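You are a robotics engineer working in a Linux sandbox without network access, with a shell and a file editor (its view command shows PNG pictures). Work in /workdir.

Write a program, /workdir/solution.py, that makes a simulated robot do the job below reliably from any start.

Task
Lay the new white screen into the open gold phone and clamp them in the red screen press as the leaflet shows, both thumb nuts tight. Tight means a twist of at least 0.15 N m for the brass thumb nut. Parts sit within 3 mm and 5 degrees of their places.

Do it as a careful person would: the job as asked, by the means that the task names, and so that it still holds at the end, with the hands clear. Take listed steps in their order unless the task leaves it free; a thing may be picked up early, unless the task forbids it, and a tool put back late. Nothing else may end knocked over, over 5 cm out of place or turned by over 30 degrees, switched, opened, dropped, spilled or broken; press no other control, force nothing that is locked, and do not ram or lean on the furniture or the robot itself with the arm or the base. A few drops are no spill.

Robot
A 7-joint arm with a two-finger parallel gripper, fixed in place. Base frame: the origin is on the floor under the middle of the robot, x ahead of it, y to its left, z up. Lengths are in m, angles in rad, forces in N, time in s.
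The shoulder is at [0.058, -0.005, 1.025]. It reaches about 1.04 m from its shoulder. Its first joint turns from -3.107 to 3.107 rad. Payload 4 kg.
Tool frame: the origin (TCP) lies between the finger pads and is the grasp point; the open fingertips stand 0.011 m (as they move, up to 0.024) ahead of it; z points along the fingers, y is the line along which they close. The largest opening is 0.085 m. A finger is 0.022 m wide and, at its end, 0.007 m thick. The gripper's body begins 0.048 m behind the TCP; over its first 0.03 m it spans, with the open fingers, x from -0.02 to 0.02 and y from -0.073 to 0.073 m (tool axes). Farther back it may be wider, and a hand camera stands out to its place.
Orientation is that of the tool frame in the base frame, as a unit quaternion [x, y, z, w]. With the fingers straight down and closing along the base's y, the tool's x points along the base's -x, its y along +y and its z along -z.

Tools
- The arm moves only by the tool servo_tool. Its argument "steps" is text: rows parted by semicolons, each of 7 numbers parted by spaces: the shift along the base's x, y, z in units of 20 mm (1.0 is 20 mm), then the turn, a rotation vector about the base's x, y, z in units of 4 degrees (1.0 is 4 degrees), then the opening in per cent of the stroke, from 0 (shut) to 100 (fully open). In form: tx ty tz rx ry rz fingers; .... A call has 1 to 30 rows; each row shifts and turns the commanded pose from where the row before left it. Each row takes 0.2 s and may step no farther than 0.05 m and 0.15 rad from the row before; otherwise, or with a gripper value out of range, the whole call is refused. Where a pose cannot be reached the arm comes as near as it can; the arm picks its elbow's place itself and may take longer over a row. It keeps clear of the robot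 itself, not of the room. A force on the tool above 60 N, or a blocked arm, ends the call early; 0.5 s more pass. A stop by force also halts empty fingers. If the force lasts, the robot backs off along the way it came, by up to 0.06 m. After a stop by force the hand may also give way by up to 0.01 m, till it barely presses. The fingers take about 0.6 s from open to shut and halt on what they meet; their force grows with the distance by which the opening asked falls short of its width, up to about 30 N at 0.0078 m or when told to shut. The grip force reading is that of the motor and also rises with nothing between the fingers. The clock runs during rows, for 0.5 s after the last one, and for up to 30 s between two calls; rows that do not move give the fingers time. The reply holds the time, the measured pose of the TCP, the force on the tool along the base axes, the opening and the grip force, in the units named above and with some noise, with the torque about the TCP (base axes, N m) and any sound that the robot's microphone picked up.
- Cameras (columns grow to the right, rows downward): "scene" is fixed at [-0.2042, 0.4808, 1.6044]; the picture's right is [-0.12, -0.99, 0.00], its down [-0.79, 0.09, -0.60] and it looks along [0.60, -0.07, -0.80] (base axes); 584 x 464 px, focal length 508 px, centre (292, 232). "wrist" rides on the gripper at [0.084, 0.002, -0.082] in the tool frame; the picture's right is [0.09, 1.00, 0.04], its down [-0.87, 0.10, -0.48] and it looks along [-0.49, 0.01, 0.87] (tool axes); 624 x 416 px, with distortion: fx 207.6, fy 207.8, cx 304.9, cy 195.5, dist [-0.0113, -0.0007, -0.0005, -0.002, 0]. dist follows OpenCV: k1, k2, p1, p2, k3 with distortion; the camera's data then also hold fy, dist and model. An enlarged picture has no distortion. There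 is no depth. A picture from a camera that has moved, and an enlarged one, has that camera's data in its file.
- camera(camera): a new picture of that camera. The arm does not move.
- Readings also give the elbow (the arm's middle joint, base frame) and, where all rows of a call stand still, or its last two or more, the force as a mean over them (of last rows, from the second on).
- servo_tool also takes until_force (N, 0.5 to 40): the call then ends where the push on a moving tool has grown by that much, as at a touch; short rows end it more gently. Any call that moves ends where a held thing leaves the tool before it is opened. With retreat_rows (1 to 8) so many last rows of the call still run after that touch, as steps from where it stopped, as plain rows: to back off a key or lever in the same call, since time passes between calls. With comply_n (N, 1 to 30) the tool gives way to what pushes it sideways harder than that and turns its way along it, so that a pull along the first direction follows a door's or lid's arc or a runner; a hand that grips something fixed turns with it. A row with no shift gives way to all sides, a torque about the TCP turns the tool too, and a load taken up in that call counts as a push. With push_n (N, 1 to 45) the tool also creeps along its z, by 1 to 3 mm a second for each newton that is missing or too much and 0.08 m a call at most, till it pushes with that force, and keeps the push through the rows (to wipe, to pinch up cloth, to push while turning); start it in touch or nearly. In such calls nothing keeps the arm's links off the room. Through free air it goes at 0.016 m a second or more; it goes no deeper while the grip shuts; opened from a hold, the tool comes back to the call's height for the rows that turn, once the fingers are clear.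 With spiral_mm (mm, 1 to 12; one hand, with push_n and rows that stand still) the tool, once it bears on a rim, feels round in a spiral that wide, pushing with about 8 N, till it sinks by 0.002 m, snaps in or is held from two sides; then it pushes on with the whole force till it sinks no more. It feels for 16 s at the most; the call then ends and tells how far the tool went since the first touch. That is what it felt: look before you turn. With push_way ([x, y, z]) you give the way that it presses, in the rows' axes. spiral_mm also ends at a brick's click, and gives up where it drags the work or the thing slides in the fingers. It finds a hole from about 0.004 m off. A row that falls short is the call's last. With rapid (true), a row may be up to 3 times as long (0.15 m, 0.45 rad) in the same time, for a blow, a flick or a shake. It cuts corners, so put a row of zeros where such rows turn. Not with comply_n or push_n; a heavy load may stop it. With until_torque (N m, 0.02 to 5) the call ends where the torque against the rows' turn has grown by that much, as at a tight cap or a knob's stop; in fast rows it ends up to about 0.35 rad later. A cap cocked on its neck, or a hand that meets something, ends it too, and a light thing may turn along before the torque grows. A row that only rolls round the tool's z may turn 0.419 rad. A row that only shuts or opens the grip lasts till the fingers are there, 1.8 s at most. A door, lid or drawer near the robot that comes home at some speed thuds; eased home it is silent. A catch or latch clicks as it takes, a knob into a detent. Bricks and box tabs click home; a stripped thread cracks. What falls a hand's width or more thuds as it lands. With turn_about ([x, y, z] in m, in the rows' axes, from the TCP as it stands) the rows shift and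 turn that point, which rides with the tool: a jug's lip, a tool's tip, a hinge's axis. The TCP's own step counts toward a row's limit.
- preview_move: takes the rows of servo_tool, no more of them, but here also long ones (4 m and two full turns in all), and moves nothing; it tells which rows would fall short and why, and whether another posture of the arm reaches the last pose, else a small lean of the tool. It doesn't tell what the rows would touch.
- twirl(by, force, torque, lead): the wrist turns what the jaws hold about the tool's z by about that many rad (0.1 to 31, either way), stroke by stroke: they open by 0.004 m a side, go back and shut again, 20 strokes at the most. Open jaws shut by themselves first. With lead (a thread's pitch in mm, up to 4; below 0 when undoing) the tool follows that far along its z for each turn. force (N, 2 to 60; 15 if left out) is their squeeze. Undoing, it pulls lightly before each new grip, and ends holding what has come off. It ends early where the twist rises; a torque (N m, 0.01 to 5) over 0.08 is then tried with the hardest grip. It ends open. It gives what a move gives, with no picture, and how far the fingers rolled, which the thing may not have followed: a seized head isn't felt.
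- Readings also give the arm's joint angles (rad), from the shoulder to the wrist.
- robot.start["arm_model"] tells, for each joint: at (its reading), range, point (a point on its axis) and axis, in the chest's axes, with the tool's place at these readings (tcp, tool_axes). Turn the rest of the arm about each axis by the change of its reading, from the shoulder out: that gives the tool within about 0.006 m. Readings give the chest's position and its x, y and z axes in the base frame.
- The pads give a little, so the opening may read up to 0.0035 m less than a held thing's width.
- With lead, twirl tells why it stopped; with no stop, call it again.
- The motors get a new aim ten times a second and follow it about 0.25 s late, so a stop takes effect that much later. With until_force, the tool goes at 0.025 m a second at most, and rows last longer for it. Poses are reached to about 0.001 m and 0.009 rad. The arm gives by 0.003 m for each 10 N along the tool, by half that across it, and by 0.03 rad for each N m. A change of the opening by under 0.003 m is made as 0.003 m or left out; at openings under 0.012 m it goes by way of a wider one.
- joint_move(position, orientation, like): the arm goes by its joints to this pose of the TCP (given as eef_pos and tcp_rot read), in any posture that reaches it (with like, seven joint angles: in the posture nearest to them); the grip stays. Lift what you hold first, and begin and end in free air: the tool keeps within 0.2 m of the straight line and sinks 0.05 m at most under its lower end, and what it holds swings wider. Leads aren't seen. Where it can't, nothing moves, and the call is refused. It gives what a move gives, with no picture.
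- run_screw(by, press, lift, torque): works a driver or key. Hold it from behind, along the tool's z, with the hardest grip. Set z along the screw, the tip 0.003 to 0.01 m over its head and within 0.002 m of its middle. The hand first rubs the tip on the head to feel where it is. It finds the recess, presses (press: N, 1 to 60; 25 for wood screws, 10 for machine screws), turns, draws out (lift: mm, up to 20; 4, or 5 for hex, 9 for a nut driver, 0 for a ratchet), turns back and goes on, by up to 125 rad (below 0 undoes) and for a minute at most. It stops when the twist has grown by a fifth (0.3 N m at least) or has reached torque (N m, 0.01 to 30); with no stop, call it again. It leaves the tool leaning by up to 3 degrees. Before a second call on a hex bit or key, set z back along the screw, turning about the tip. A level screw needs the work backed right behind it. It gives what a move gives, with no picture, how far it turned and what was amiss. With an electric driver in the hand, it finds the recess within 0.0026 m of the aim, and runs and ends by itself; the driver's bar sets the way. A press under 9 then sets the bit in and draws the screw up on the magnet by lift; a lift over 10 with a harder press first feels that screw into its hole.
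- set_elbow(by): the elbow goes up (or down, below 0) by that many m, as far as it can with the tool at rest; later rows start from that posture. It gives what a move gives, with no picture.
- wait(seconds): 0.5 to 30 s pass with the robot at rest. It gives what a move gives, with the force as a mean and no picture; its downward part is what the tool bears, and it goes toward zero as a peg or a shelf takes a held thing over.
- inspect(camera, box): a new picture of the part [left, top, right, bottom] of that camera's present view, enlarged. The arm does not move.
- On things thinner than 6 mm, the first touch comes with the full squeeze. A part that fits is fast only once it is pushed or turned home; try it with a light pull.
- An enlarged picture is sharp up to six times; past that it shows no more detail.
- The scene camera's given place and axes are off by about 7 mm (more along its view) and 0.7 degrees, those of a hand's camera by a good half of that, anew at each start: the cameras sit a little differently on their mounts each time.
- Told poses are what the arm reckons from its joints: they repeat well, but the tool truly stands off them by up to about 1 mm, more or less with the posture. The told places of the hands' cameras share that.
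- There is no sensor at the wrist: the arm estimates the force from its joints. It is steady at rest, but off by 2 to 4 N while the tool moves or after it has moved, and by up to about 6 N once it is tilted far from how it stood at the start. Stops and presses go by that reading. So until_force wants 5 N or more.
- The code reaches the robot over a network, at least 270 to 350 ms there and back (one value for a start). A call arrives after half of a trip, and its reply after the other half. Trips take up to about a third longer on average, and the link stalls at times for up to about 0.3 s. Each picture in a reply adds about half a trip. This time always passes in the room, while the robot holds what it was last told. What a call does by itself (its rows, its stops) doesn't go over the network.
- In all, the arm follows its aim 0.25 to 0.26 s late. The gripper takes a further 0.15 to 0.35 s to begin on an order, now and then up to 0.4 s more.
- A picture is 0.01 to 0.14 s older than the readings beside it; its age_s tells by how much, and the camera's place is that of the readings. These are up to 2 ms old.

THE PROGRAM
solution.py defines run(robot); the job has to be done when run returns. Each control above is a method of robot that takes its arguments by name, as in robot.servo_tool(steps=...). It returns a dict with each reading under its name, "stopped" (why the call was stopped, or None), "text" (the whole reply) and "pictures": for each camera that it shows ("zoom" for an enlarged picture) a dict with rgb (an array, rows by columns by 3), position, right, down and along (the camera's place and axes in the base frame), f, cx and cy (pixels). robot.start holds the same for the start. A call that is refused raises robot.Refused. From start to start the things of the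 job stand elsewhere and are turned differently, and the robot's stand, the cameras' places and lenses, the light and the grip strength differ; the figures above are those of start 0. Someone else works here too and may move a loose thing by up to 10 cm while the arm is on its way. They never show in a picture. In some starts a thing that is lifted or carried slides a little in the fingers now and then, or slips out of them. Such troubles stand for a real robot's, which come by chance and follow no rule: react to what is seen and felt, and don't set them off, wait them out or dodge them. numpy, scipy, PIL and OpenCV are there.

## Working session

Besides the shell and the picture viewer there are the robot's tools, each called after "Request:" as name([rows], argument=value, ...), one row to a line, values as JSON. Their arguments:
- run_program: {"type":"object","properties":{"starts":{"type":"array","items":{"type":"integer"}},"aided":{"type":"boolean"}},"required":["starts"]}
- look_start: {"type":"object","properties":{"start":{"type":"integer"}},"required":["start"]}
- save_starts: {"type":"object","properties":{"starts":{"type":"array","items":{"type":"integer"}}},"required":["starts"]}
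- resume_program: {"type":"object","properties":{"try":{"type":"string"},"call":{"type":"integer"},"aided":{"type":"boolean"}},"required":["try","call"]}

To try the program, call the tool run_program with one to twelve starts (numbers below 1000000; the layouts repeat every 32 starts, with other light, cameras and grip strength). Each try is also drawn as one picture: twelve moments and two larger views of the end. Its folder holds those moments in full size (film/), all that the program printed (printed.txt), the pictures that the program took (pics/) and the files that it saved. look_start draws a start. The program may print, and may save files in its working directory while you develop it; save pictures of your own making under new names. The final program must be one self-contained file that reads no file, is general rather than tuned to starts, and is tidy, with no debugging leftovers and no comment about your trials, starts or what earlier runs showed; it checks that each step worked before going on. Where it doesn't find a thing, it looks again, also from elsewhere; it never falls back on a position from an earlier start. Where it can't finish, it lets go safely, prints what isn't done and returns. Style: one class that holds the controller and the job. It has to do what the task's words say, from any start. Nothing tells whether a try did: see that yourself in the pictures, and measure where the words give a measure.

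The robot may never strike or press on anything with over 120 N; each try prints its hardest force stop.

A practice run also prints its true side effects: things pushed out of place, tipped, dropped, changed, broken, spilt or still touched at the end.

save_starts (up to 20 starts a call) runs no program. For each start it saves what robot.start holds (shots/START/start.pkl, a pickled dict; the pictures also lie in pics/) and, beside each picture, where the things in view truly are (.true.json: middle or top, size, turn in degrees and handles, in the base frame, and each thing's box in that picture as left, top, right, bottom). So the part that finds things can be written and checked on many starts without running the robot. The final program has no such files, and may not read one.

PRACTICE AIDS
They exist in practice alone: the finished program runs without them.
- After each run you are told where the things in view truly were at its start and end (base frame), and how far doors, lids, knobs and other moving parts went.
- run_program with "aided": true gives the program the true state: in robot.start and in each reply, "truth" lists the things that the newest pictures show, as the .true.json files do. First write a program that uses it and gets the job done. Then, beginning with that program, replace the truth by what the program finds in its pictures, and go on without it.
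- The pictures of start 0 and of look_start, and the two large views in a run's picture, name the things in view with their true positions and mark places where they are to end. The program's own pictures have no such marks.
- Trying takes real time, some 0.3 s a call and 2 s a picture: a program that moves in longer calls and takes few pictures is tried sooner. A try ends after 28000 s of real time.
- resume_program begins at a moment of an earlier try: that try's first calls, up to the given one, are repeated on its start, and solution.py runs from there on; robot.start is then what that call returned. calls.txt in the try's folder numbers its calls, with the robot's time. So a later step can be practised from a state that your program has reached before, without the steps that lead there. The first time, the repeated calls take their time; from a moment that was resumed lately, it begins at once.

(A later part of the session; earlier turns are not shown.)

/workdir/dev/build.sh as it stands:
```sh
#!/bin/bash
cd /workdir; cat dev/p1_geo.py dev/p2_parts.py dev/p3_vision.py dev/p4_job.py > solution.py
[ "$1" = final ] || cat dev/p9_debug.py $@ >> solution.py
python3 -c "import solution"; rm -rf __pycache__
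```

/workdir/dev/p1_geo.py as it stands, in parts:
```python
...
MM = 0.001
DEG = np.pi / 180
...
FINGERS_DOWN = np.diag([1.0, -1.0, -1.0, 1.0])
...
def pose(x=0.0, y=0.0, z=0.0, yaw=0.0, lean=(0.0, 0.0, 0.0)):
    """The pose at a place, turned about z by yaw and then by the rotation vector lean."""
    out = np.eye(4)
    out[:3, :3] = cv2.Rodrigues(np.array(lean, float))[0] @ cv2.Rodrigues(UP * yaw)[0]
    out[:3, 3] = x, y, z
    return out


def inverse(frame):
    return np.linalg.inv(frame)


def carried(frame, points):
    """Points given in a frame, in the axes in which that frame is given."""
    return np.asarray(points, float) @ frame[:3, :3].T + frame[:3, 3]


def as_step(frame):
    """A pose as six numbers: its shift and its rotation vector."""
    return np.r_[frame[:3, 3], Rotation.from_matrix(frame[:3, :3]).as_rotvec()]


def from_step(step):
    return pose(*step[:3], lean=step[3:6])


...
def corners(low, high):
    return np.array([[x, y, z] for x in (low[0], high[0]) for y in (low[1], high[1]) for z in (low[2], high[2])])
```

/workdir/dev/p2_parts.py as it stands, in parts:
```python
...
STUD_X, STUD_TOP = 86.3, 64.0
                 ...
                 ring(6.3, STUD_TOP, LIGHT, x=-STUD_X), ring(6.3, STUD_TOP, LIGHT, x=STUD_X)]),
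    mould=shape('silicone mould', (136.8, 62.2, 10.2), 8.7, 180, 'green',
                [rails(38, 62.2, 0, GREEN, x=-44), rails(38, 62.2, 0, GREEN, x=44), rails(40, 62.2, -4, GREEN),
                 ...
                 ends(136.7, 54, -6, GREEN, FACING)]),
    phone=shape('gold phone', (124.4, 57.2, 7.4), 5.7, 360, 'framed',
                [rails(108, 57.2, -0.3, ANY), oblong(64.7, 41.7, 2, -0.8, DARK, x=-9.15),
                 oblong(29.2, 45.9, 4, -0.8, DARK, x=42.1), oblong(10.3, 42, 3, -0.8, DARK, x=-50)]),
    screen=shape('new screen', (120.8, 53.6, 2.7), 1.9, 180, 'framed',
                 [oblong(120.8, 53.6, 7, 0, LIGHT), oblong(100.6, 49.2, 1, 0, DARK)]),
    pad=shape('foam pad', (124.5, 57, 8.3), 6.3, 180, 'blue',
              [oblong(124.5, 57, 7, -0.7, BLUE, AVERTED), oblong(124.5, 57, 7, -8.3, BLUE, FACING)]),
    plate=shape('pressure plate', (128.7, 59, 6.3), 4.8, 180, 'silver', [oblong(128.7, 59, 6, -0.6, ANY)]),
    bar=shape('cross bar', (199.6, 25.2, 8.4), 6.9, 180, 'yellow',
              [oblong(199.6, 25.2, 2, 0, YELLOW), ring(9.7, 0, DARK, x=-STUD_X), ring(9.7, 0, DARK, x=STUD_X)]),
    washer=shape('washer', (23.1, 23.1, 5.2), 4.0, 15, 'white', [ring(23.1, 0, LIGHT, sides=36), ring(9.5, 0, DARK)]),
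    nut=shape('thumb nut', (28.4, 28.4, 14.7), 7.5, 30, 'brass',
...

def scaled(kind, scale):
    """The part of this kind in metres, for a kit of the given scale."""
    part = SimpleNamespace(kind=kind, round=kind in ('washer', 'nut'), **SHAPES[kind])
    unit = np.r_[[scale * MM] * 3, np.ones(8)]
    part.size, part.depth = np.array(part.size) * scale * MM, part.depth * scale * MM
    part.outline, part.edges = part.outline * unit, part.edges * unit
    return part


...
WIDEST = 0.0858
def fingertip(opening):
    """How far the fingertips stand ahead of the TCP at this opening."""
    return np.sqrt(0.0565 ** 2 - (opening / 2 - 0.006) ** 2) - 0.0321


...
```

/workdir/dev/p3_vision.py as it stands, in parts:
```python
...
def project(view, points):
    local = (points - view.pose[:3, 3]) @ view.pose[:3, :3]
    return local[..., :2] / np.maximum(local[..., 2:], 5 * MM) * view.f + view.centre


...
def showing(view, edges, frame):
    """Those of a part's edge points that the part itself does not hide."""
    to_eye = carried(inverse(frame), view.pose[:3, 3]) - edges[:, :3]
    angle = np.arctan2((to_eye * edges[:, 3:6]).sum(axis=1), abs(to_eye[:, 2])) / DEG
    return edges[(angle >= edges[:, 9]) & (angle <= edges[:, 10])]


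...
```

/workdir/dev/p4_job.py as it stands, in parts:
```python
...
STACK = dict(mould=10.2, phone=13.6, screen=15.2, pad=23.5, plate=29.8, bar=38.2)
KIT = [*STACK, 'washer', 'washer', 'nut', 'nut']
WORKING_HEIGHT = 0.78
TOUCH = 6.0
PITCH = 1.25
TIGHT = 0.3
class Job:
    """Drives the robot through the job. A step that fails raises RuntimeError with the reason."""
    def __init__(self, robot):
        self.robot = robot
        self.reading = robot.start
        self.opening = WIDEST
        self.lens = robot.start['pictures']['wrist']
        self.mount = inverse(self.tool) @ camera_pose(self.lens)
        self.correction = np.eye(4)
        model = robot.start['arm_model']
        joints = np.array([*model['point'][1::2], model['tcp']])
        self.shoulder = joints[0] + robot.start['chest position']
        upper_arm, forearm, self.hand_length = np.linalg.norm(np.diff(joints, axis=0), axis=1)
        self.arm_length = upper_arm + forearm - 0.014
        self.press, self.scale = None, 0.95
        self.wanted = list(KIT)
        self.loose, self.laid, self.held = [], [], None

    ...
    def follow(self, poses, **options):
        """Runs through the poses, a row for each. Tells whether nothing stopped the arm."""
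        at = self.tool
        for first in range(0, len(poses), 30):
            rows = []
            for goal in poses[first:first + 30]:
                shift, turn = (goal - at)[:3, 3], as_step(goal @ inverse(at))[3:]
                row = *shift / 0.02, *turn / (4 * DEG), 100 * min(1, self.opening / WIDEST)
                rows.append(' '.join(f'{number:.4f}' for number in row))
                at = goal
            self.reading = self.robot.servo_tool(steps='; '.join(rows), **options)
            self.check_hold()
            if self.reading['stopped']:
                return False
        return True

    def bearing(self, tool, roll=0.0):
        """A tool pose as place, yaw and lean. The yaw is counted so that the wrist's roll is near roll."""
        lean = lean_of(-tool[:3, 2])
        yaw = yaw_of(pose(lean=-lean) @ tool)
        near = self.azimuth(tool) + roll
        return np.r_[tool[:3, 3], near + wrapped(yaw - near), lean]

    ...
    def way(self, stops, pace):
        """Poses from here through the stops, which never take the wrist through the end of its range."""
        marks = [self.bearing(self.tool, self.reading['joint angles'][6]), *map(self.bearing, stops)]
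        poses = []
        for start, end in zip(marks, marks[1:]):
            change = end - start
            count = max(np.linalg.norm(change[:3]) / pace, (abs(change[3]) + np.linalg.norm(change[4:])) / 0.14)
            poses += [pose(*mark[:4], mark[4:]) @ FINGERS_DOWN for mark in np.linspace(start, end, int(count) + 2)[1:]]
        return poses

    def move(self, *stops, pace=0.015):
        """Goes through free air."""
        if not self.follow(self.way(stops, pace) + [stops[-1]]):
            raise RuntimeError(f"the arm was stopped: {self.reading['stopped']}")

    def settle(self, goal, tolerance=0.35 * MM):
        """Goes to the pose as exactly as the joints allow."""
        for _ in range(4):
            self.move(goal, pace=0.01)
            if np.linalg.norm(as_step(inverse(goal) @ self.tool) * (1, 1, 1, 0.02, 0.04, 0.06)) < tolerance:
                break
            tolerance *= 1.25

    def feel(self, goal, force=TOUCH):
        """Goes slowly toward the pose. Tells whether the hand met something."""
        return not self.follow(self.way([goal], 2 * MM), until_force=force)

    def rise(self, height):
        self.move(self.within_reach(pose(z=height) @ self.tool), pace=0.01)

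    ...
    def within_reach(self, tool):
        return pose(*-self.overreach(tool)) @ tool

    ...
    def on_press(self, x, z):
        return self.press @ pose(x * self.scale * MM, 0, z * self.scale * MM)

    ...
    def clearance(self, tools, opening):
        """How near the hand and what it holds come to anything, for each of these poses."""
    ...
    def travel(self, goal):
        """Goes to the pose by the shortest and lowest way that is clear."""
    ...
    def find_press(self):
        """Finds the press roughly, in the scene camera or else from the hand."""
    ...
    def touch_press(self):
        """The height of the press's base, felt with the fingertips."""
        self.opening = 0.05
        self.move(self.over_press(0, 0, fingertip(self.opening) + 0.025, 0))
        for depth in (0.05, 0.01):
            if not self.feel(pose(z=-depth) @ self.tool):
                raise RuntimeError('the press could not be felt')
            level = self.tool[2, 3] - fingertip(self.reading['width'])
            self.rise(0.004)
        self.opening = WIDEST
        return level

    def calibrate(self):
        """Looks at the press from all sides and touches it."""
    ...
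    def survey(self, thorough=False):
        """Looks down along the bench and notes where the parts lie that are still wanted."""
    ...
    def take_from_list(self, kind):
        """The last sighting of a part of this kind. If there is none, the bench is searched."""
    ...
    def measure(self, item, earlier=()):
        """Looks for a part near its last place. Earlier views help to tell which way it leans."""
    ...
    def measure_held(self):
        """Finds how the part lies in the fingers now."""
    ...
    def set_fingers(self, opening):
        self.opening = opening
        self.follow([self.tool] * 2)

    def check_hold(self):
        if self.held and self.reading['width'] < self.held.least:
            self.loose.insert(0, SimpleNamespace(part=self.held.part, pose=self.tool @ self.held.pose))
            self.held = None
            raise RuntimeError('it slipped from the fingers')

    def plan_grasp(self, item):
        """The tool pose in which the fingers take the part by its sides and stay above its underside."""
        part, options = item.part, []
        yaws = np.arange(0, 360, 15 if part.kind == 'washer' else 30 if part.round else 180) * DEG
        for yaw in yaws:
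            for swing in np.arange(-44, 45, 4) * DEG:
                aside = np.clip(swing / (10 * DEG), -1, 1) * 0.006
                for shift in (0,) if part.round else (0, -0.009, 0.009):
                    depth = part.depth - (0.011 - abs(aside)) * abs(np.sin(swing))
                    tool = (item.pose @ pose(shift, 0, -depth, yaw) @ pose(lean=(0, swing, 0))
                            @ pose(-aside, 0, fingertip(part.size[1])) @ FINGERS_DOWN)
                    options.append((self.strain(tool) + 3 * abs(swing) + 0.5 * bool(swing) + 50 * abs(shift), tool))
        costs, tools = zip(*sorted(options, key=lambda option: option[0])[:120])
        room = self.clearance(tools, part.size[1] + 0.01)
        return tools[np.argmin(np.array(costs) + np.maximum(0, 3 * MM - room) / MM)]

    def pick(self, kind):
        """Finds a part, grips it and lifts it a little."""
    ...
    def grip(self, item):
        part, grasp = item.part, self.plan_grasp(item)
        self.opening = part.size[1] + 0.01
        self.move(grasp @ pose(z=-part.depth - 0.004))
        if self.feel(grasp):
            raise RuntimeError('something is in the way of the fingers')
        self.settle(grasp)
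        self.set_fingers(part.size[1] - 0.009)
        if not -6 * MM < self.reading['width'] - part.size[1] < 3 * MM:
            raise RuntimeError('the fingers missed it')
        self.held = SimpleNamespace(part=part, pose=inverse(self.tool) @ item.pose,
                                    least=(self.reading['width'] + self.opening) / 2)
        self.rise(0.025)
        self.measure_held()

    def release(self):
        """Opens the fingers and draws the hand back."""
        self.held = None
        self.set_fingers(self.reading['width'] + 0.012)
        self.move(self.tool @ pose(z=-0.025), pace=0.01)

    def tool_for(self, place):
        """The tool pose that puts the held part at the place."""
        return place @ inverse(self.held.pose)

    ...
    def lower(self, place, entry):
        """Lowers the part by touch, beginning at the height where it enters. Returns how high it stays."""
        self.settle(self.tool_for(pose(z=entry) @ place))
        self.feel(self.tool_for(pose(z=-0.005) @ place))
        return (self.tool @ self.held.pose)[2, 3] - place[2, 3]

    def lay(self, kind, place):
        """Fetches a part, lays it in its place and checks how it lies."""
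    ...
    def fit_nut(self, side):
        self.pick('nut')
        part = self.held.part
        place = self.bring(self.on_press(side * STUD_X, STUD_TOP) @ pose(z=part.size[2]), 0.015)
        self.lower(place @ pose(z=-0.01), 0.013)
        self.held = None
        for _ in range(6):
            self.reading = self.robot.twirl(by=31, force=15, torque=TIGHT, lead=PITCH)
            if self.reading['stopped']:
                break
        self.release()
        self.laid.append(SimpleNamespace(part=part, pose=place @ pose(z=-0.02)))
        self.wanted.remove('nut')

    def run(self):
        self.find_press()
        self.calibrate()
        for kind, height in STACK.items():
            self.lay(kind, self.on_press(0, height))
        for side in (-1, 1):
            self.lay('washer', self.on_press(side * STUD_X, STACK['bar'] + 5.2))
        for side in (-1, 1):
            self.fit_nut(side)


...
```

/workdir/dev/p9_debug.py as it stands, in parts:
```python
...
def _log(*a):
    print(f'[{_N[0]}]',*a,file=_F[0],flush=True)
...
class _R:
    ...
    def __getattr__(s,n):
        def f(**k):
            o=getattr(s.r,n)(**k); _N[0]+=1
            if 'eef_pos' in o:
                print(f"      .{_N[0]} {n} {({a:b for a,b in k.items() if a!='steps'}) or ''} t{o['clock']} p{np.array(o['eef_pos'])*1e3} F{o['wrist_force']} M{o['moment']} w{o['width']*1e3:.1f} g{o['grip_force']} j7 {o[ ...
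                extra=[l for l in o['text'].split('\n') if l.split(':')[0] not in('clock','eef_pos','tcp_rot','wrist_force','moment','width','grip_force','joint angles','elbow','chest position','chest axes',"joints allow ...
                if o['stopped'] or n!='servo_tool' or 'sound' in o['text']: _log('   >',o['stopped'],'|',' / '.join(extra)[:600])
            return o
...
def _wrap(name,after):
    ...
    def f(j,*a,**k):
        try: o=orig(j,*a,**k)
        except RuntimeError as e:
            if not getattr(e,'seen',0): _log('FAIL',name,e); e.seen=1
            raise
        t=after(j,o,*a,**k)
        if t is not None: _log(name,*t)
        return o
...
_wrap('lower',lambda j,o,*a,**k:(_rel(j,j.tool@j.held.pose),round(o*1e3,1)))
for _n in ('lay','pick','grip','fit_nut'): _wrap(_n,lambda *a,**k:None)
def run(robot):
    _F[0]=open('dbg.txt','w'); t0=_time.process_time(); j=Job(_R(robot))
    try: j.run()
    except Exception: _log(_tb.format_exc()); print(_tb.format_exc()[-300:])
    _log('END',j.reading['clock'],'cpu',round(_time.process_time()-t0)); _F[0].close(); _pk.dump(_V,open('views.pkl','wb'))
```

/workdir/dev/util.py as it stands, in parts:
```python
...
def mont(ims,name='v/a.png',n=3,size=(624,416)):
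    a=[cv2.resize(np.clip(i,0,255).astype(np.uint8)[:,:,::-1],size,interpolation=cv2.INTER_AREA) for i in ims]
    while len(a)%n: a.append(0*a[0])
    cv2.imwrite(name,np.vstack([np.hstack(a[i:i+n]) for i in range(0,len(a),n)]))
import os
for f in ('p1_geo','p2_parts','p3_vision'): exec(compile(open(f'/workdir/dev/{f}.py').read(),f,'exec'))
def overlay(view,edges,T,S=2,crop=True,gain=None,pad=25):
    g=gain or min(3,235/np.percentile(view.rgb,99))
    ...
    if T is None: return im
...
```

View /workdir/runs/008_start0/film.png

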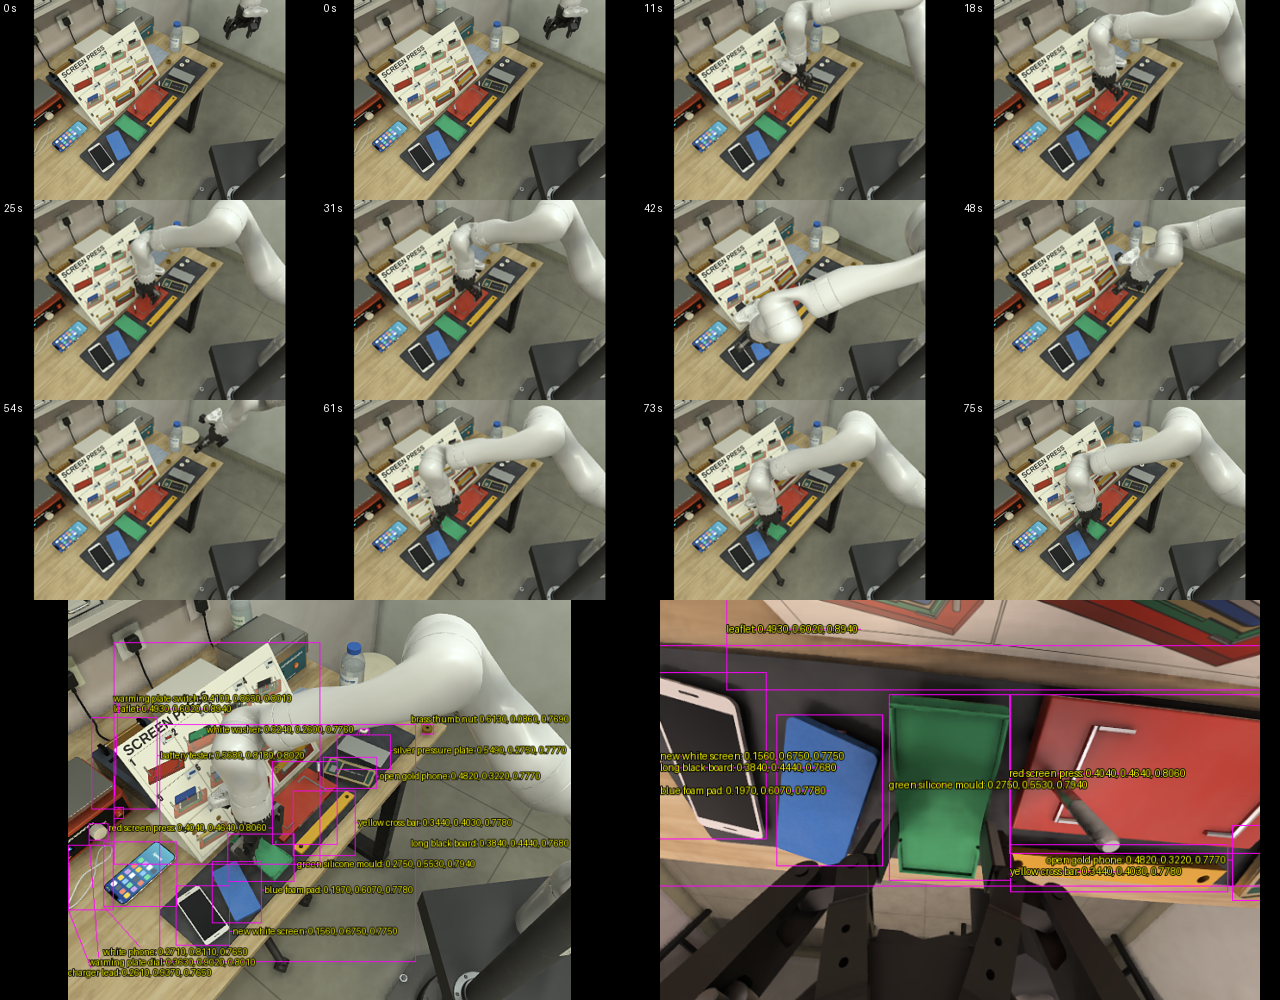

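```bash
cd /workdir && ls runs/008_start0/film; cat > dev/x1.py <<'E'
def _x(j):
    j.press=pose(.4043,.4632,.7813,-44.89*DEG); j.scale=.9992; j.opening=.0532
    r=j.robot
    for w in (.0532,.0532,.057,.060):
        j.set_fingers(w); r.inspect(camera='wrist',box=[170,70,470,330]); o=r.inspect(camera='scene',box=[160,230,310,350]); _log([t for t in o['truth'] if 'mould' in t['name']])
Job.run=_x
_init=Job.__init__
def _i(j,r):
    if 'wrist' not in r.start['pictures']: r.start['pictures']['wrist']=r.camera(camera='wrist')['pictures']['wrist']
    _log(list(r.start)); _init(j,r)
Job.__init__=_i
E
dev/build.sh dev/x1.py
```

```text
00_0s.png
01_0s.png
02_11s.png
03_18s.png
04_25s.png
05_31s.png
06_42s.png
07_48s.png
08_54s.png
09_61s.png
10_73s.png
11_75s.png
```

Request:
resume_program(try="008_start0", call=35, aided=true)

```text
start 0: the program ran to its end; ended at 86 s after 13 calls; force stops 0; side effects: none; picture: runs/009_start0/film.png
truly, at the start (base frame, m): green silicone mould middle [0.275, 0.553, 0.779], turned 45.0 degrees; open gold phone middle [0.482, 0.322, 0.777], turned 61.0 degrees; new white screen middle [0.156, 0.675, 0.775], turned 33.0 degrees; blue foam pad middle [0.197, 0.607, 0.778], turned 23.0 degrees; silver pressure plate middle [0.549, 0.275, 0.777], turned -128.0 degrees; yellow cross bar middle [0.344, 0.403, 0.778], turned -45.0 degrees; white washer middle [0.624, 0.26, 0.776], turned -36.0 degrees; white washer middle [0.651, 0.224, 0.776], turned 120.0 degrees; brass thumb nut middle [0.666, 0.325, 0.769], turned -169.0 degrees; brass thumb nut middle [0.613, 0.086, 0.769], turned -10.0 degrees; water bottle cap middle [0.773, 0.27, 0.928], turned -43.0 degrees; water bottle middle [0.773, 0.27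, 0.847], turned -43.0 degrees
truly, at the end (base frame, m): green silicone mould middle [0.276, 0.552, 0.779], turned 45.0 degrees; open gold phone middle [0.482, 0.322, 0.777], turned 61.0 degrees; new white screen middle [0.156, 0.675, 0.775], turned 33.0 degrees; blue foam pad middle [0.197, 0.607, 0.778], turned 23.0 degrees; silver pressure plate middle [0.549, 0.275, 0.777], turned -128.0 degrees; yellow cross bar middle [0.344, 0.403, 0.778], turned -45.0 degrees; white washer middle [0.624, 0.26, 0.776], turned -36.0 degrees; brass thumb nut middle [0.613, 0.086, 0.769], turned -10.0 degrees; long black board middle [0.384, 0.444, 0.768], turned -45.0 degrees; red screen press middle [0.404, 0.464, 0.806], turned -45.0 degrees; leaflet middle [0.493, 0.602, 0.894], turned -45.0 degrees; white phone middle [0.271, 0.811, 0.765], turned 45.0 degrees; warming plate switch middle [0.41, 0.865, 0.801], turned to -14.0 degrees (shut -14.0, open 14.0); warming plate dial middle [0.363, 0.902, 0.801], turned to 106.6 degrees (shut 0.0, open 180.0); charger lead middle [0.261, 0.937, 0.765]; battery tester middle [0.568, 0.818, 0.802], turned -45.0 degrees
truly, parts that move: UV lamp start key slides from 0 (shut) to 1 (open) mm: -0 at the start, -0 to -0 on the way, -0 at the end; warming plate dial turns from 0 (shut) to 180 (open) degrees: 106.6 at the start, 106.6 to 106.6 on the way, 106.6 at the end; warming plate switch turns from -14 (shut) to 14 (open) degrees: -14 at the start, -14 to -14 on the way, -14 at the end
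```

```bash
cd /workdir && cut -c1-330 runs/009_start0/dbg.txt; python3 - <<'E'
import sys; sys.path.insert(0,'dev')
from util import *
fs=sorted(glob.glob('runs/009_start0/pics/*.png')); print(len(fs))
mont([cv2.imread(f)[:,:,::-1] for f in fs[-8:][:2]+fs[-4:-2]],n=2)
E
```

```text
[1] ['stopped', 'text', 'clock', 'eef_pos', 'tcp_rot', 'wrist_force', 'moment', 'width', 'grip_force', 'joint angles', 'elbow', "joints allow a turn about the tool's z of", 'chest position', 'chest axes', 'truth', 'pictures', 'arm_model']
      .2 servo_tool  t76.8 p[269.2 547.1 819.1] F[-0.7, -1.1, -1.8] M[0.19, -0.24, -0.01] w55.7 g10.6 j7 -0.518
[4] [{'name': 'green silicone mould', 'centre': [0.275, 0.553, 0.794], 'size': [0.137, 0.062, 0.01], 'yaw': 45.0, 'tilt': 0, 'foot_top_z': [0.785, 0.803]}]
      .5 servo_tool  t79.0 p[269.3 547.1 819.1] F[-0.7, -1.1, -1.8] M[0.18, -0.23, -0.02] w55.7 g10.2 j7 -0.518
[7] [{'name': 'green silicone mould', 'centre': [0.275, 0.553, 0.794], 'size': [0.137, 0.062, 0.01], 'yaw': 45.0, 'tilt': 0, 'foot_top_z': [0.785, 0.803]}]
      .8 servo_tool  t81.8 p[269.3 547.1 819. ] F[-0.7, -1.2, -1.4] M[0.18, -0.23, -0.01] w56.4 g0.0 j7 -0.518
[10] [{'name': 'green silicone mould', 'centre': [0.276, 0.552, 0.779], 'size': [0.137, 0.062, 0.01], 'yaw': 45.0, 'tilt': 0, 'foot_top_z': [0.774, 0.784]}]
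      .11 servo_tool  t84.5 p[269.3 547.1 819. ] F[-0.7, -1.2, -1.4] M[0.18, -0.24, 0.0] w59.3 g0.1 j7 -0.518
[13] [{'name': 'green silicone mould', 'centre': [0.276, 0.552, 0.779], 'size': [0.137, 0.062, 0.01], 'yaw': 45.0, 'tilt': 0, 'foot_top_z': [0.774, 0.784]}]
[13] END 84.5 cpu 0
9
```

View /workdir/v/a.png

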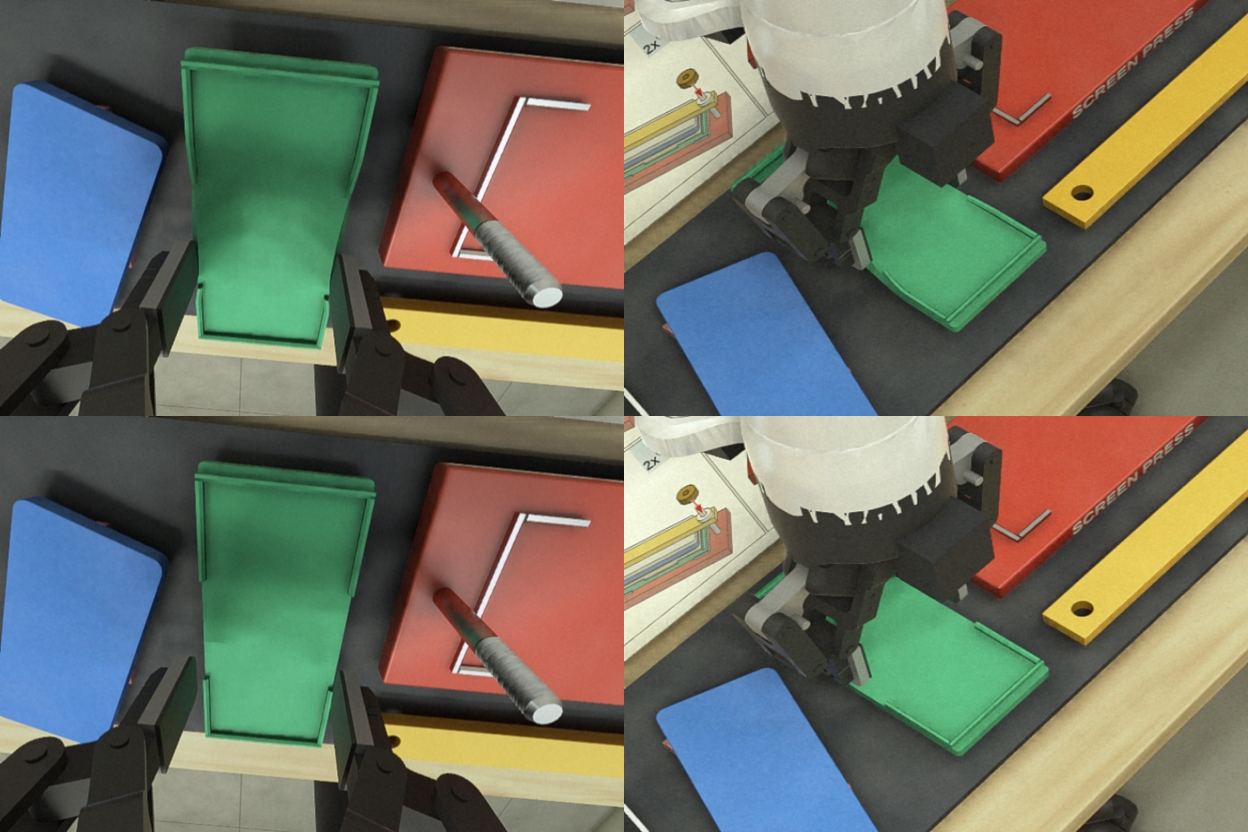

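```bash
cd /workdir && cat > dev/x1.py <<'E'
def _x(j):
    j.find_press(); j.calibrate(); j.survey(); r=j.robot
    for kind,trials in (('mould',((11.2,9),(11.2,2),(9.8,2),(11.2,.7))),('pad',((7,9),(7,3))),('screen',((2,2),))):
      item=j.take_from_list(kind); part=item.part
      for depth,sq in trials:
        part.depth=depth*MM; j.opening=part.size[1]+.02
        g=min((item.pose@pose(0,0,fingertip(part.size[1])-part.depth,y)@FINGERS_DOWN for y in (0,np.pi)),key=j.strain)
        j.travel(g@pose(z=-.03)); item=j.measure(item)[0]
        g=min((item.pose@pose(0,0,fingertip(part.size[1])-part.depth,y)@FINGERS_DOWN for y in (0,np.pi)),key=j.strain)
        j.opening=part.size[1]+.01; j.move(g@pose(z=-.015)); j.feel(g); j.settle(g); j.set_fingers(part.size[1]-sq*MM); w0=j.reading['width'],j.reading['grip_force']
        j.held=SimpleNamespace(part=part,pose=inverse(j.tool)@item.pose,least=0); j.rise(.02)
        try: j.measure_held()
        except RuntimeError: pass
        o=r.inspect(camera='scene',box=[100,250,280,400]); _log('TRIAL',depth,sq,w0,j.reading['width'],j.reading['grip_force'],[(t['foot_top_z'],t['tilt']) for t in o['truth'] if t['name'].endswith(kind)],j.clearance([g],part.size[1]+.01)*1e3)
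        j.feel(g); j.release()
Job.run=_x
E
dev/build.sh dev/x1.py
```

```text
(no output)
```

Request:
run_program(starts=[0], aided=true)

```text
start 0: the program ran to its end; ended at 207 s after 127 calls; force stops 0; side effects: none; picture: runs/010_start0/film.png
truly, at the start (base frame, m): green silicone mould middle [0.275, 0.553, 0.779], turned 45.0 degrees; open gold phone middle [0.482, 0.322, 0.777], turned 61.0 degrees; new white screen middle [0.156, 0.675, 0.775], turned 33.0 degrees; blue foam pad middle [0.197, 0.607, 0.778], turned 23.0 degrees; silver pressure plate middle [0.549, 0.275, 0.777], turned -128.0 degrees; yellow cross bar middle [0.344, 0.403, 0.778], turned -45.0 degrees; white washer middle [0.624, 0.26, 0.776], turned -36.0 degrees; white washer middle [0.651, 0.224, 0.776], turned 120.0 degrees; brass thumb nut middle [0.666, 0.325, 0.769], turned -169.0 degrees; brass thumb nut middle [0.613, 0.086, 0.769], turned -10.0 degrees; water bottle cap middle [0.773, 0.27, 0.928], turned -43.0 degrees; water bottle middle [0.773, 0.27, 0.847], turned -43.0 degrees
truly, at the end (base frame, m): green silicone mould middle [0.276, 0.552, 0.779], turned 46.0 degrees; new white screen middle [0.155, 0.676, 0.775], turned 33.0 degrees; blue foam pad middle [0.197, 0.606, 0.778], turned 23.0 degrees; yellow cross bar middle [0.344, 0.403, 0.778], turned -45.0 degrees; brass thumb nut middle [0.666, 0.325, 0.769], turned -169.0 degrees; brass thumb nut middle [0.613, 0.086, 0.769], turned -10.0 degrees; white phone middle [0.271, 0.811, 0.765], turned 45.0 degrees; charger lead middle [0.261, 0.937, 0.765]; warming plate dial middle [0.363, 0.902, 0.801], turned to 106.6 degrees (shut 0.0, open 180.0); long black board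 middle [0.384, 0.444, 0.768], turned -45.0 degrees; red screen press middle [0.404, 0.464, 0.806], turned -45.0 degrees; leaflet middle [0.493, 0.602, 0.894], turned -45.0 degrees; screen warming plate middle [0.416, 0.985, 0.81], turned -45.0 degrees; battery tester middle [0.568, 0.818, 0.802], turned -45.0 degrees
truly, parts that move: UV lamp start key slides from 0 (shut) to 1 (open) mm: -0 at the start, -0 to -0 on the way, -0 at the end; warming plate dial turns from 0 (shut) to 180 (open) degrees: 106.6 at the start, 106.6 to 106.6 on the way, 106.6 at the end; warming plate switch turns from -14 (shut) to 14 (open) degrees: -14 at the start, -14 to -14 on the way, -14 at the end
```

```bash
cd /workdir && grep -E 'TRIAL|measure|FAIL' runs/010_start0/dbg.txt | cut -c1-200; cat > dev/show.py <<'E'
import sys; sys.path.insert(0,'/workdir/dev')
from util import *
V=pickle.load(open(glob.glob(f'runs/{sys.argv[1]}/views.pkl')[-1],'rb')); ims=[]
want=[int(a) for a in sys.argv[2:] if a.isdigit()]
for d in V:
    if d['n'] not in want: continue
    v=SimpleNamespace(**d); v.rgb=v.rgb.astype(np.float32); im=overlay(v,None,None)
    for kind,F in d['fits'] if 'raw' not in sys.argv else []:
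        uv=(project(v,carried(F,showing(v,scaled(kind,v.scale).edges,F)[:,:3]))+.5)*2-.5
        for p in uv: cv2.circle(im,tuple(int(x) for x in np.clip(p*16,-1e6,1e6)),28,(255,0,255),-1,cv2.LINE_AA,4)
    cv2.putText(im,str(d['n']),(10,40),0,1.3,(255,255,0),3); ims.append(im)
mont(ims,n=min(len(ims),2 if len(ims)<5 else 3),size=(1248,828) if len(ims)==1 else (624,414) if len(ims)<5 else (500,332))
E
python3 dev/show.py 010_start0 $(grep measure_held runs/010_start0/dbg.txt | sed 's/^\[\([0-9]*\)\].*/\1/')
```

```text
[26] measure mould [-154.5  -27.6    3.3   -0.4   -0.1   90. ] q0.95
[35] measure_held mould [ 0.4  0.1 10.8 -1.8 -0.2  0. ] q0.99 w61.9/62.2
[36] TRIAL 11.2 9 (0.0619, 25.1) 0.0619 25.7 [([0.793, 0.806], 2)] [2.1]
[41] measure mould [-154.5  -27.6    3.    -0.4   -0.1   90.3] q1.00
[50] measure_held mould [ 0.7 -0.1 11.  -0.5  0.   0.2] q1.00 w61.9/62.2
[51] TRIAL 11.2 2 (0.0619, 7.5) 0.0619 6.8 [([0.793, 0.804], 1)] [1.8]
[56] measure mould [-154.2  -27.7    3.1   -0.4   -0.1   90.8] q1.00
[65] measure_held mould [ 0.5 -0.1  8.9  0.3 -0.1  0.2] q0.98 w61.9/62.2
[66] TRIAL 9.8 2 (0.0619, 5.9) 0.0619 6.3 [([0.793, 0.804], 0)] [1.3]
[71] measure mould [-154.   -26.9    3.    -0.4   -0.1   91.2] q0.99
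[80] measure_held mould [ 0.2 -0.3 10.8 -0.2 -0.3 -0. ] q0.98 w61.9/62.2
[81] TRIAL 11.2 0.7 (0.0619, 3.2) 0.0619 2.1 [([0.793, 0.804], 0)] [-0.]
[86] measure pad [-247.8  -44.2    1.4    0.     0.    68.1] q1.00
[95] measure_held pad [-0.5  3.7  6.5 -0.3 -0.2  0.1] q0.76 w49.6/57.0
[96] TRIAL 7 9 (0.0496, 7.0) 0.0496 6.2 [([0.792, 0.8], 0)] [9.7]
[101] measure pad [-247.6  -45.3    1.5    0.     0.1   68. ] q1.00
[108] measure_held pad [-0.9 -0.2  3.7 -1.3  2.9  0.8] q0.83 w54.0/57.0
[109] TRIAL 7 3 (0.054, 1.4) 0.054 2.1 [([0.794, 0.802], 0)] [4.5]
[114] measure screen [-325.6  -25.4   -4.2   -0.1   -0.1   78. ] q0.93
[123] FAIL measure_held it cannot be made out in the fingers
[124] TRIAL 2 2 (0.0511, 0.2) 0.0511 0.0 [([0.774, 0.777], 0)] [10.8]
```

View /workdir/v/a.png

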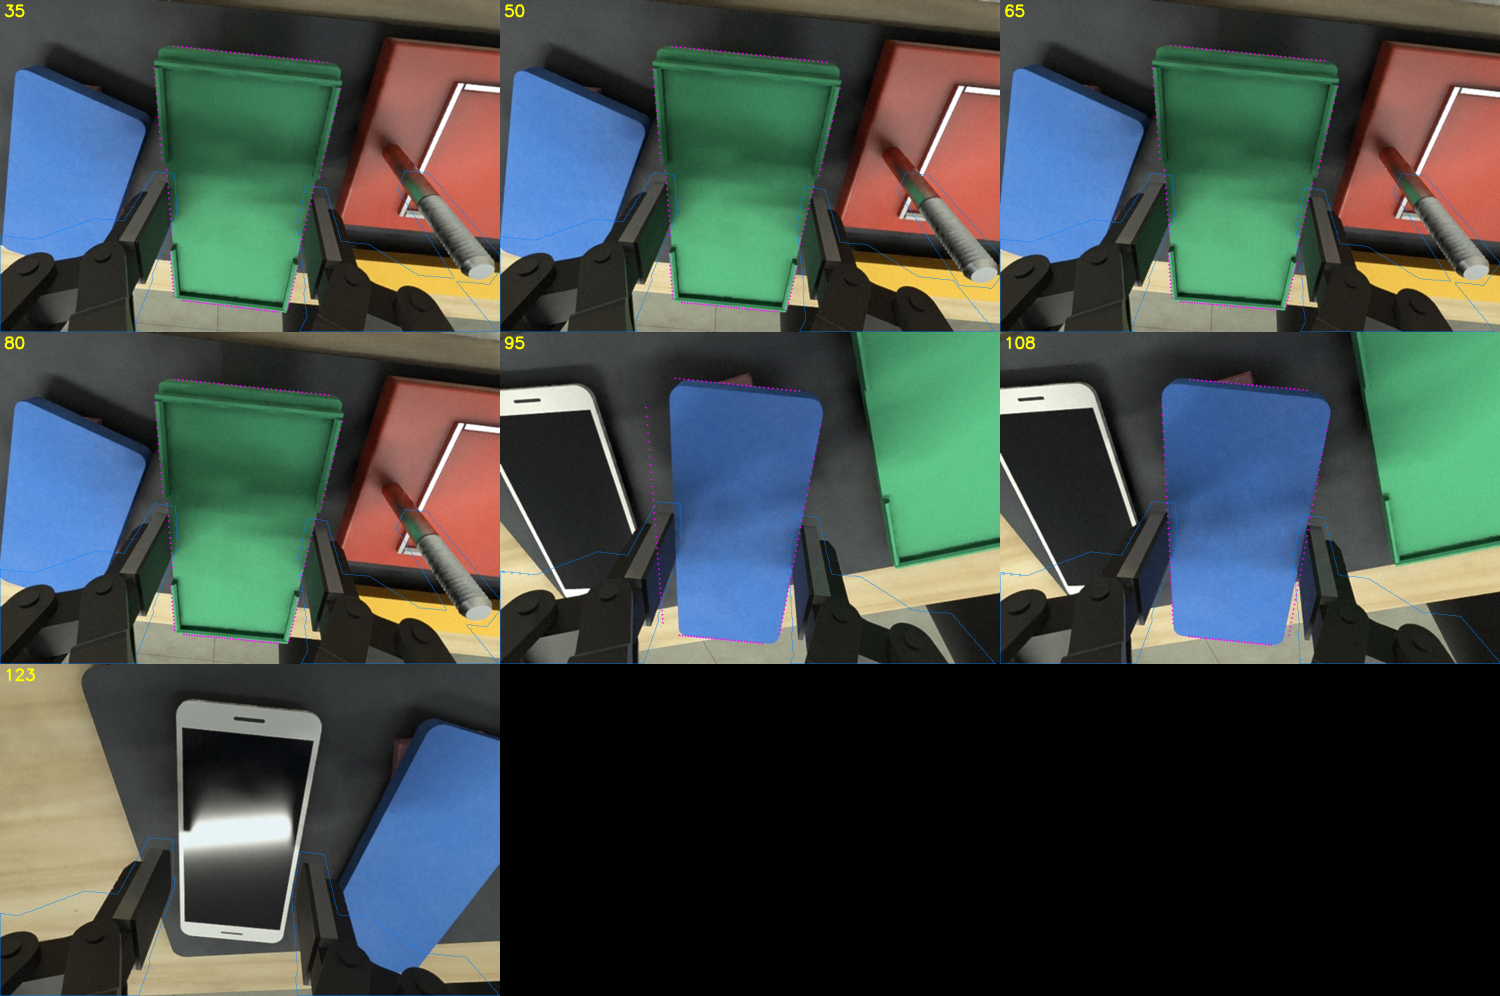

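```bash
cd /workdir; grep -E '^      \.(11[5-9]|12[0-6]) ' runs/010_start0/dbg.txt | cut -c1-170; python3 - <<'E'
import sys; sys.path.insert(0,'dev')
from util import *
V=pickle.load(open('runs/010_start0/views.pkl','rb')); ims=[]
for d in V:
    if d['n'] not in (16,50): continue
    v=SimpleNamespace(**d); w=d['w']
    for way in (-1,1):
        B=carried(d['tool'],corners((-.011,w/2,fingertip(w)-.036),(.011,w/2+.007,fingertip(w)))*(1,way,1)); p=project(v,B); c=p[[1,5,7]].mean(0)
        im=cv2.resize(np.clip(cv2.getRectSubPix(v.rgb,(120,120),tuple(c)).astype(float)*1.8,0,255).astype(np.uint8),None,fx=4,fy=4,interpolation=cv2.INTER_CUBIC)
        for q in p: cv2.circle(im,tuple(int(x) for x in (q-c)*4+240),3,(0,255,255),-1)
        ims.append(im)
mont(ims,n=4,size=(400,400))
E
```

```text
      .115 servo_tool  t189.2 p[156.4 675.6 810.5] F[-0.9, -1.1, -0.1] M[0.26, -0.1, -0.15] w63.3 g0.0 j7 -0.977
      .116 servo_tool {'until_force': 6.0} t191.6 p[155.9 675.6 795.2] F[0.4, 0.1, 0.8] M[0.21, 0.0, -0.17] w63.3 g0.1 j7 -0.979
      .117 servo_tool  t192.8 p[155.9 674.6 796.4] F[0.1, 0.3, 0.4] M[0.17, -0.03, -0.12] w63.3 g0.1 j7 -0.981
      .118 servo_tool  t194.1 p[155.9 675.7 795.3] F[0.5, 0.5, 0.3] M[0.17, 0.04, -0.12] w63.3 g0.2 j7 -0.97
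      .119 servo_tool  t195.3 p[155.8 675.6 795.1] F[0.2, -0.4, 0.2] M[0.25, 0.04, -0.14] w63.3 g0.0 j7 -0.979
      .120 servo_tool  t196.5 p[155.7 675.6 796.4] F[0.2, -0.4, -0.1] M[0.24, 0.1, -0.14] w63.3 g0.1 j7 -0.979
      .121 servo_tool  t198.2 p[155.7 675.  796.7] F[0.6, -0.8, 0.8] M[0.33, 0.01, -0.11] w51.1 g0.2 j7 -0.981
      .122 servo_tool  t199.8 p[155.4 675.1 816. ] F[1.0, -1.4, -0.7] M[0.36, 0.12, -0.21] w51.1 g0.0 j7 -0.976
      .125 servo_tool {'until_force': 6.0} t203.8 p[155.8 674.8 796.3] F[0.3, -1.3, 3.0] M[0.06, -0.04, -0.04] w51.7 g1.4 j7 -0.979
      .126 servo_tool  t205.4 p[155.8 674.9 795.2] F[0.1, 0.3, -0.5] M[0.06, -0.07, -0.01] w63.6 g0.0 j7 -0.979
```

View /workdir/v/a.png

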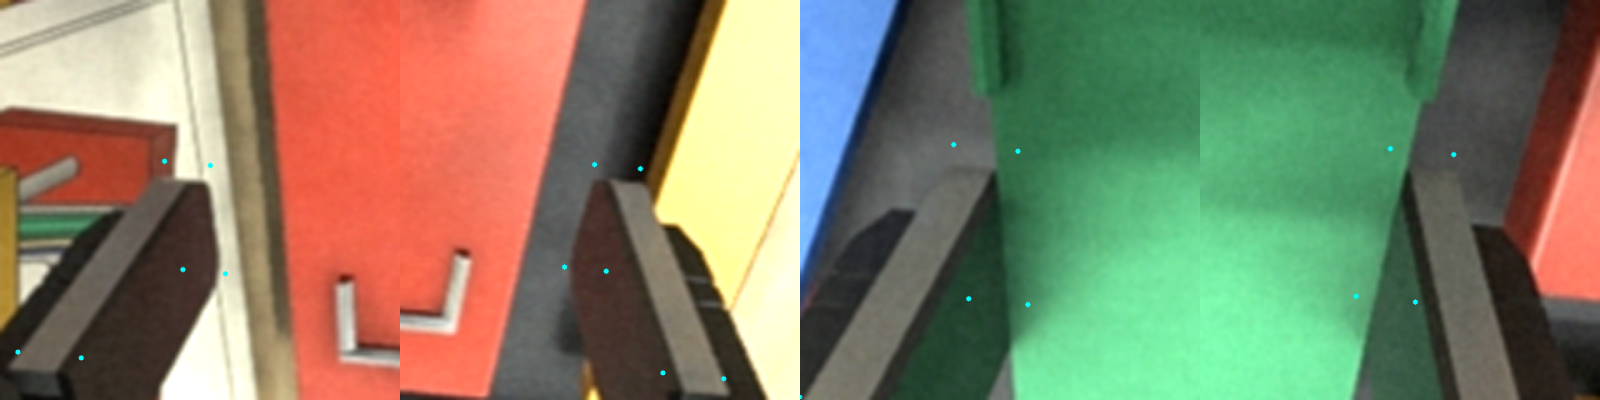

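```bash
cd /workdir && python3 - <<'E'
s=open('dev/p2_parts.py').read()
s=s.replace("10.2), 8.7,","10.2), 10.3,").replace("7.4), 5.7,","7.4), 6.0,").replace("2.7), 1.9,","2.7), 3.1,").replace("8.3), 6.3,","8.3), 6.8,").replace("6.3), 4.8,","6.3), 5.2,").replace("5.2), 4.0,","5.2), 4.4,")
open('dev/p2_parts.py','w').write(s)
s=open('dev/p4_job.py').read()
def rep(a,b):
    global s
    assert s.count(a)==1,(s.count(a),a); s=s.replace(a,b)
rep("        self.opening = WIDEST\n        self.lens","        self.aim, self.opening = self.tool, WIDEST\n        self.lens")
rep('''        at = self.tool
        for first''','''        for first''')
rep("(goal - at)[:3, 3], as_step(goal @ inverse(at))[3:]","(goal - self.aim)[:3, 3], as_step(goal @ inverse(self.aim))[3:]")
rep('''                at = goal
            self.reading = self.robot.servo_tool(steps='; '.join(rows), **options)
            self.check_hold()
''','''                self.aim = goal
            self.note(self.robot.servo_tool(steps='; '.join(rows), **options))
''')
rep('''    def bearing(''','''    def note(self, reading):
        """Takes in a reply. The tool scatters round the commanded pose, so that is reckoned as a running mean."""
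        self.reading = reading
        off = as_step(inverse(self.aim) @ self.tool)
        astray = reading['stopped'] or np.linalg.norm(off[:3]) > 2 * MM or np.linalg.norm(off[3:]) > 0.02
        self.aim = self.tool if astray else self.aim @ from_step(0.3 * off)
        if self.held and reading['grip_force'] < 1.2:
            self.loose.insert(0, SimpleNamespace(part=scaled(self.held.part.kind, self.scale),
                                                 pose=self.tool @ self.held.pose))
            self.held = None
            raise RuntimeError('it slipped from the fingers')

    def bearing(''')
rep("[self.bearing(self.tool, self.reading","[self.bearing(self.aim, self.reading")
a=s.index('    def settle'); b=s.index('    def feel'); s=s[:a]+s[b:]
a=s.index('    def check_hold'); b=s.index('    def plan_grasp'); s=s[:a]+s[b:]
rep("self.follow([self.tool] * 2)","self.follow([self.aim] * 2)")
rep("self.within_reach(pose(z=height) @ self.tool)","self.within_reach(pose(z=height) @ self.aim)")
rep("self.feel(pose(z=-depth) @ self.tool)","self.feel(pose(z=-depth) @ self.aim)")
rep("self.move(self.tool @ pose(z=-0.025)","self.move(self.aim @ pose(z=-0.025)")
rep('''        self.settle(grasp)
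        self.set_fingers(part.size[1] - 0.009)
        if not -6 * MM < self.reading['width'] - part.size[1] < 3 * MM:
            raise RuntimeError('the fingers missed it')
        self.held = SimpleNamespace(part=part, pose=inverse(self.tool) @ item.pose,
                                    least=(self.reading['width'] + self.opening) / 2)
''','''        self.set_fingers(part.size[1] - SQUEEZE.get(part.kind, 0.009))
        if self.reading['grip_force'] < 2 or self.reading['width'] > part.size[1] + 3 * MM:
            raise RuntimeError('the fingers missed it')
        if part.kind == 'pad':
            part = scaled('pad', self.scale, self.reading['width'] / part.size[1])
        self.held = SimpleNamespace(part=part, pose=inverse(self.tool) @ item.pose)
''')
rep("self.settle(self.tool_for(pose(z=entry) @ place))","self.move(self.tool_for(pose(z=entry) @ place), pace=0.01)")
rep("WORKING_HEIGHT = 0.78\n","SQUEEZE = dict(mould=0.003, screen=0.006)\nWORKING_HEIGHT = 0.78\n")
rep("self.reading = self.robot.twirl(by=31, force=15, torque=TIGHT, lead=PITCH)","self.note(self.robot.twirl(by=31, force=15, torque=TIGHT, lead=PITCH))")
rep('''        self.find_press()
        self.calibrate()
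        for kind, height in STACK.items():
            self.lay(kind, self.on_press(0, height))
        for side in (-1, 1):
            self.lay('washer', self.on_press(side * STUD_X, STACK['bar'] + 5.2))
        for side in (-1, 1):
            self.fit_nut(side)
''','''        self.find_press()
        self.calibrate()
        for kind, height in STACK.items():
            self.lay(kind, self.on_press(0, height))
        for side in (-1, 1):
            self.lay('washer', self.on_press(side * STUD_X, STACK['bar'] + 5.2))
        self.pick('nut')
''')
open('dev/p4_job.py','w').write(s)
s=open('dev/p2_parts.py').read()
rep('''def scaled(kind, scale):
    """The part of this kind in metres, for a kit of the given scale."""''','''def scaled(kind, scale, squashed=1.0):
    """The part of this kind in metres, for a kit of the given scale and squashed to this share of its width."""''')
rep("unit = np.r_[[scale * MM] * 3, np.ones(8)]","unit = np.r_[np.array([1, squashed, 1]) * scale * MM, np.ones(8)]")
rep("np.array(part.size) * scale * MM,","part.size * unit[:3],")
open('dev/p2_parts.py','w').write(s)
s=open('dev/p9_debug.py').read()
rep('''        try: o=orig(j,*a,**k)
''','''        if name in('lay','pick','fit_nut','bring'): _T[_N[0]]=_pk.dumps({a:b for a,b in vars(j).items() if a not in('robot','reading')}); _log('--',name,*[x for x in a if isinstance(x,(str,int))])
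        try: o=orig(j,*a,**k)
''')
rep("for _n in ('lay','pick','grip','fit_nut')","for _n in ('lay','pick','grip','fit_nut','bring')")
rep("_pk.dump(_V,open('views.pkl','wb'))","_pk.dump(_V,open('views.pkl','wb')); _T[_N[0]]=_pk.dumps({a:b for a,b in vars(j).items() if a not in('robot','reading')}); _pk.dump(_T,open('states.pkl','wb'))\ndef _load(j,name,n): vars(j).update(_pk.loads(_pk.load(open(f'/workdir/runs/{name}/states.pkl','rb'))[n])); _N[0]=n")
rep("_log('   >',o['stopped'],'|',' / '.join(extra)[:600])","_log('   >',' / '.join(extra).replace(\"the force on the tool changed by as much as was asked; the commanded pose now lies on the row's line, as far along as the tool got\",'force')[:500],'|',o['stopped'] if n!='servo_tool' else '')")
open('dev/p9_debug.py','w').write(s)
E
dev/build.sh
```

```text
(no output)
```

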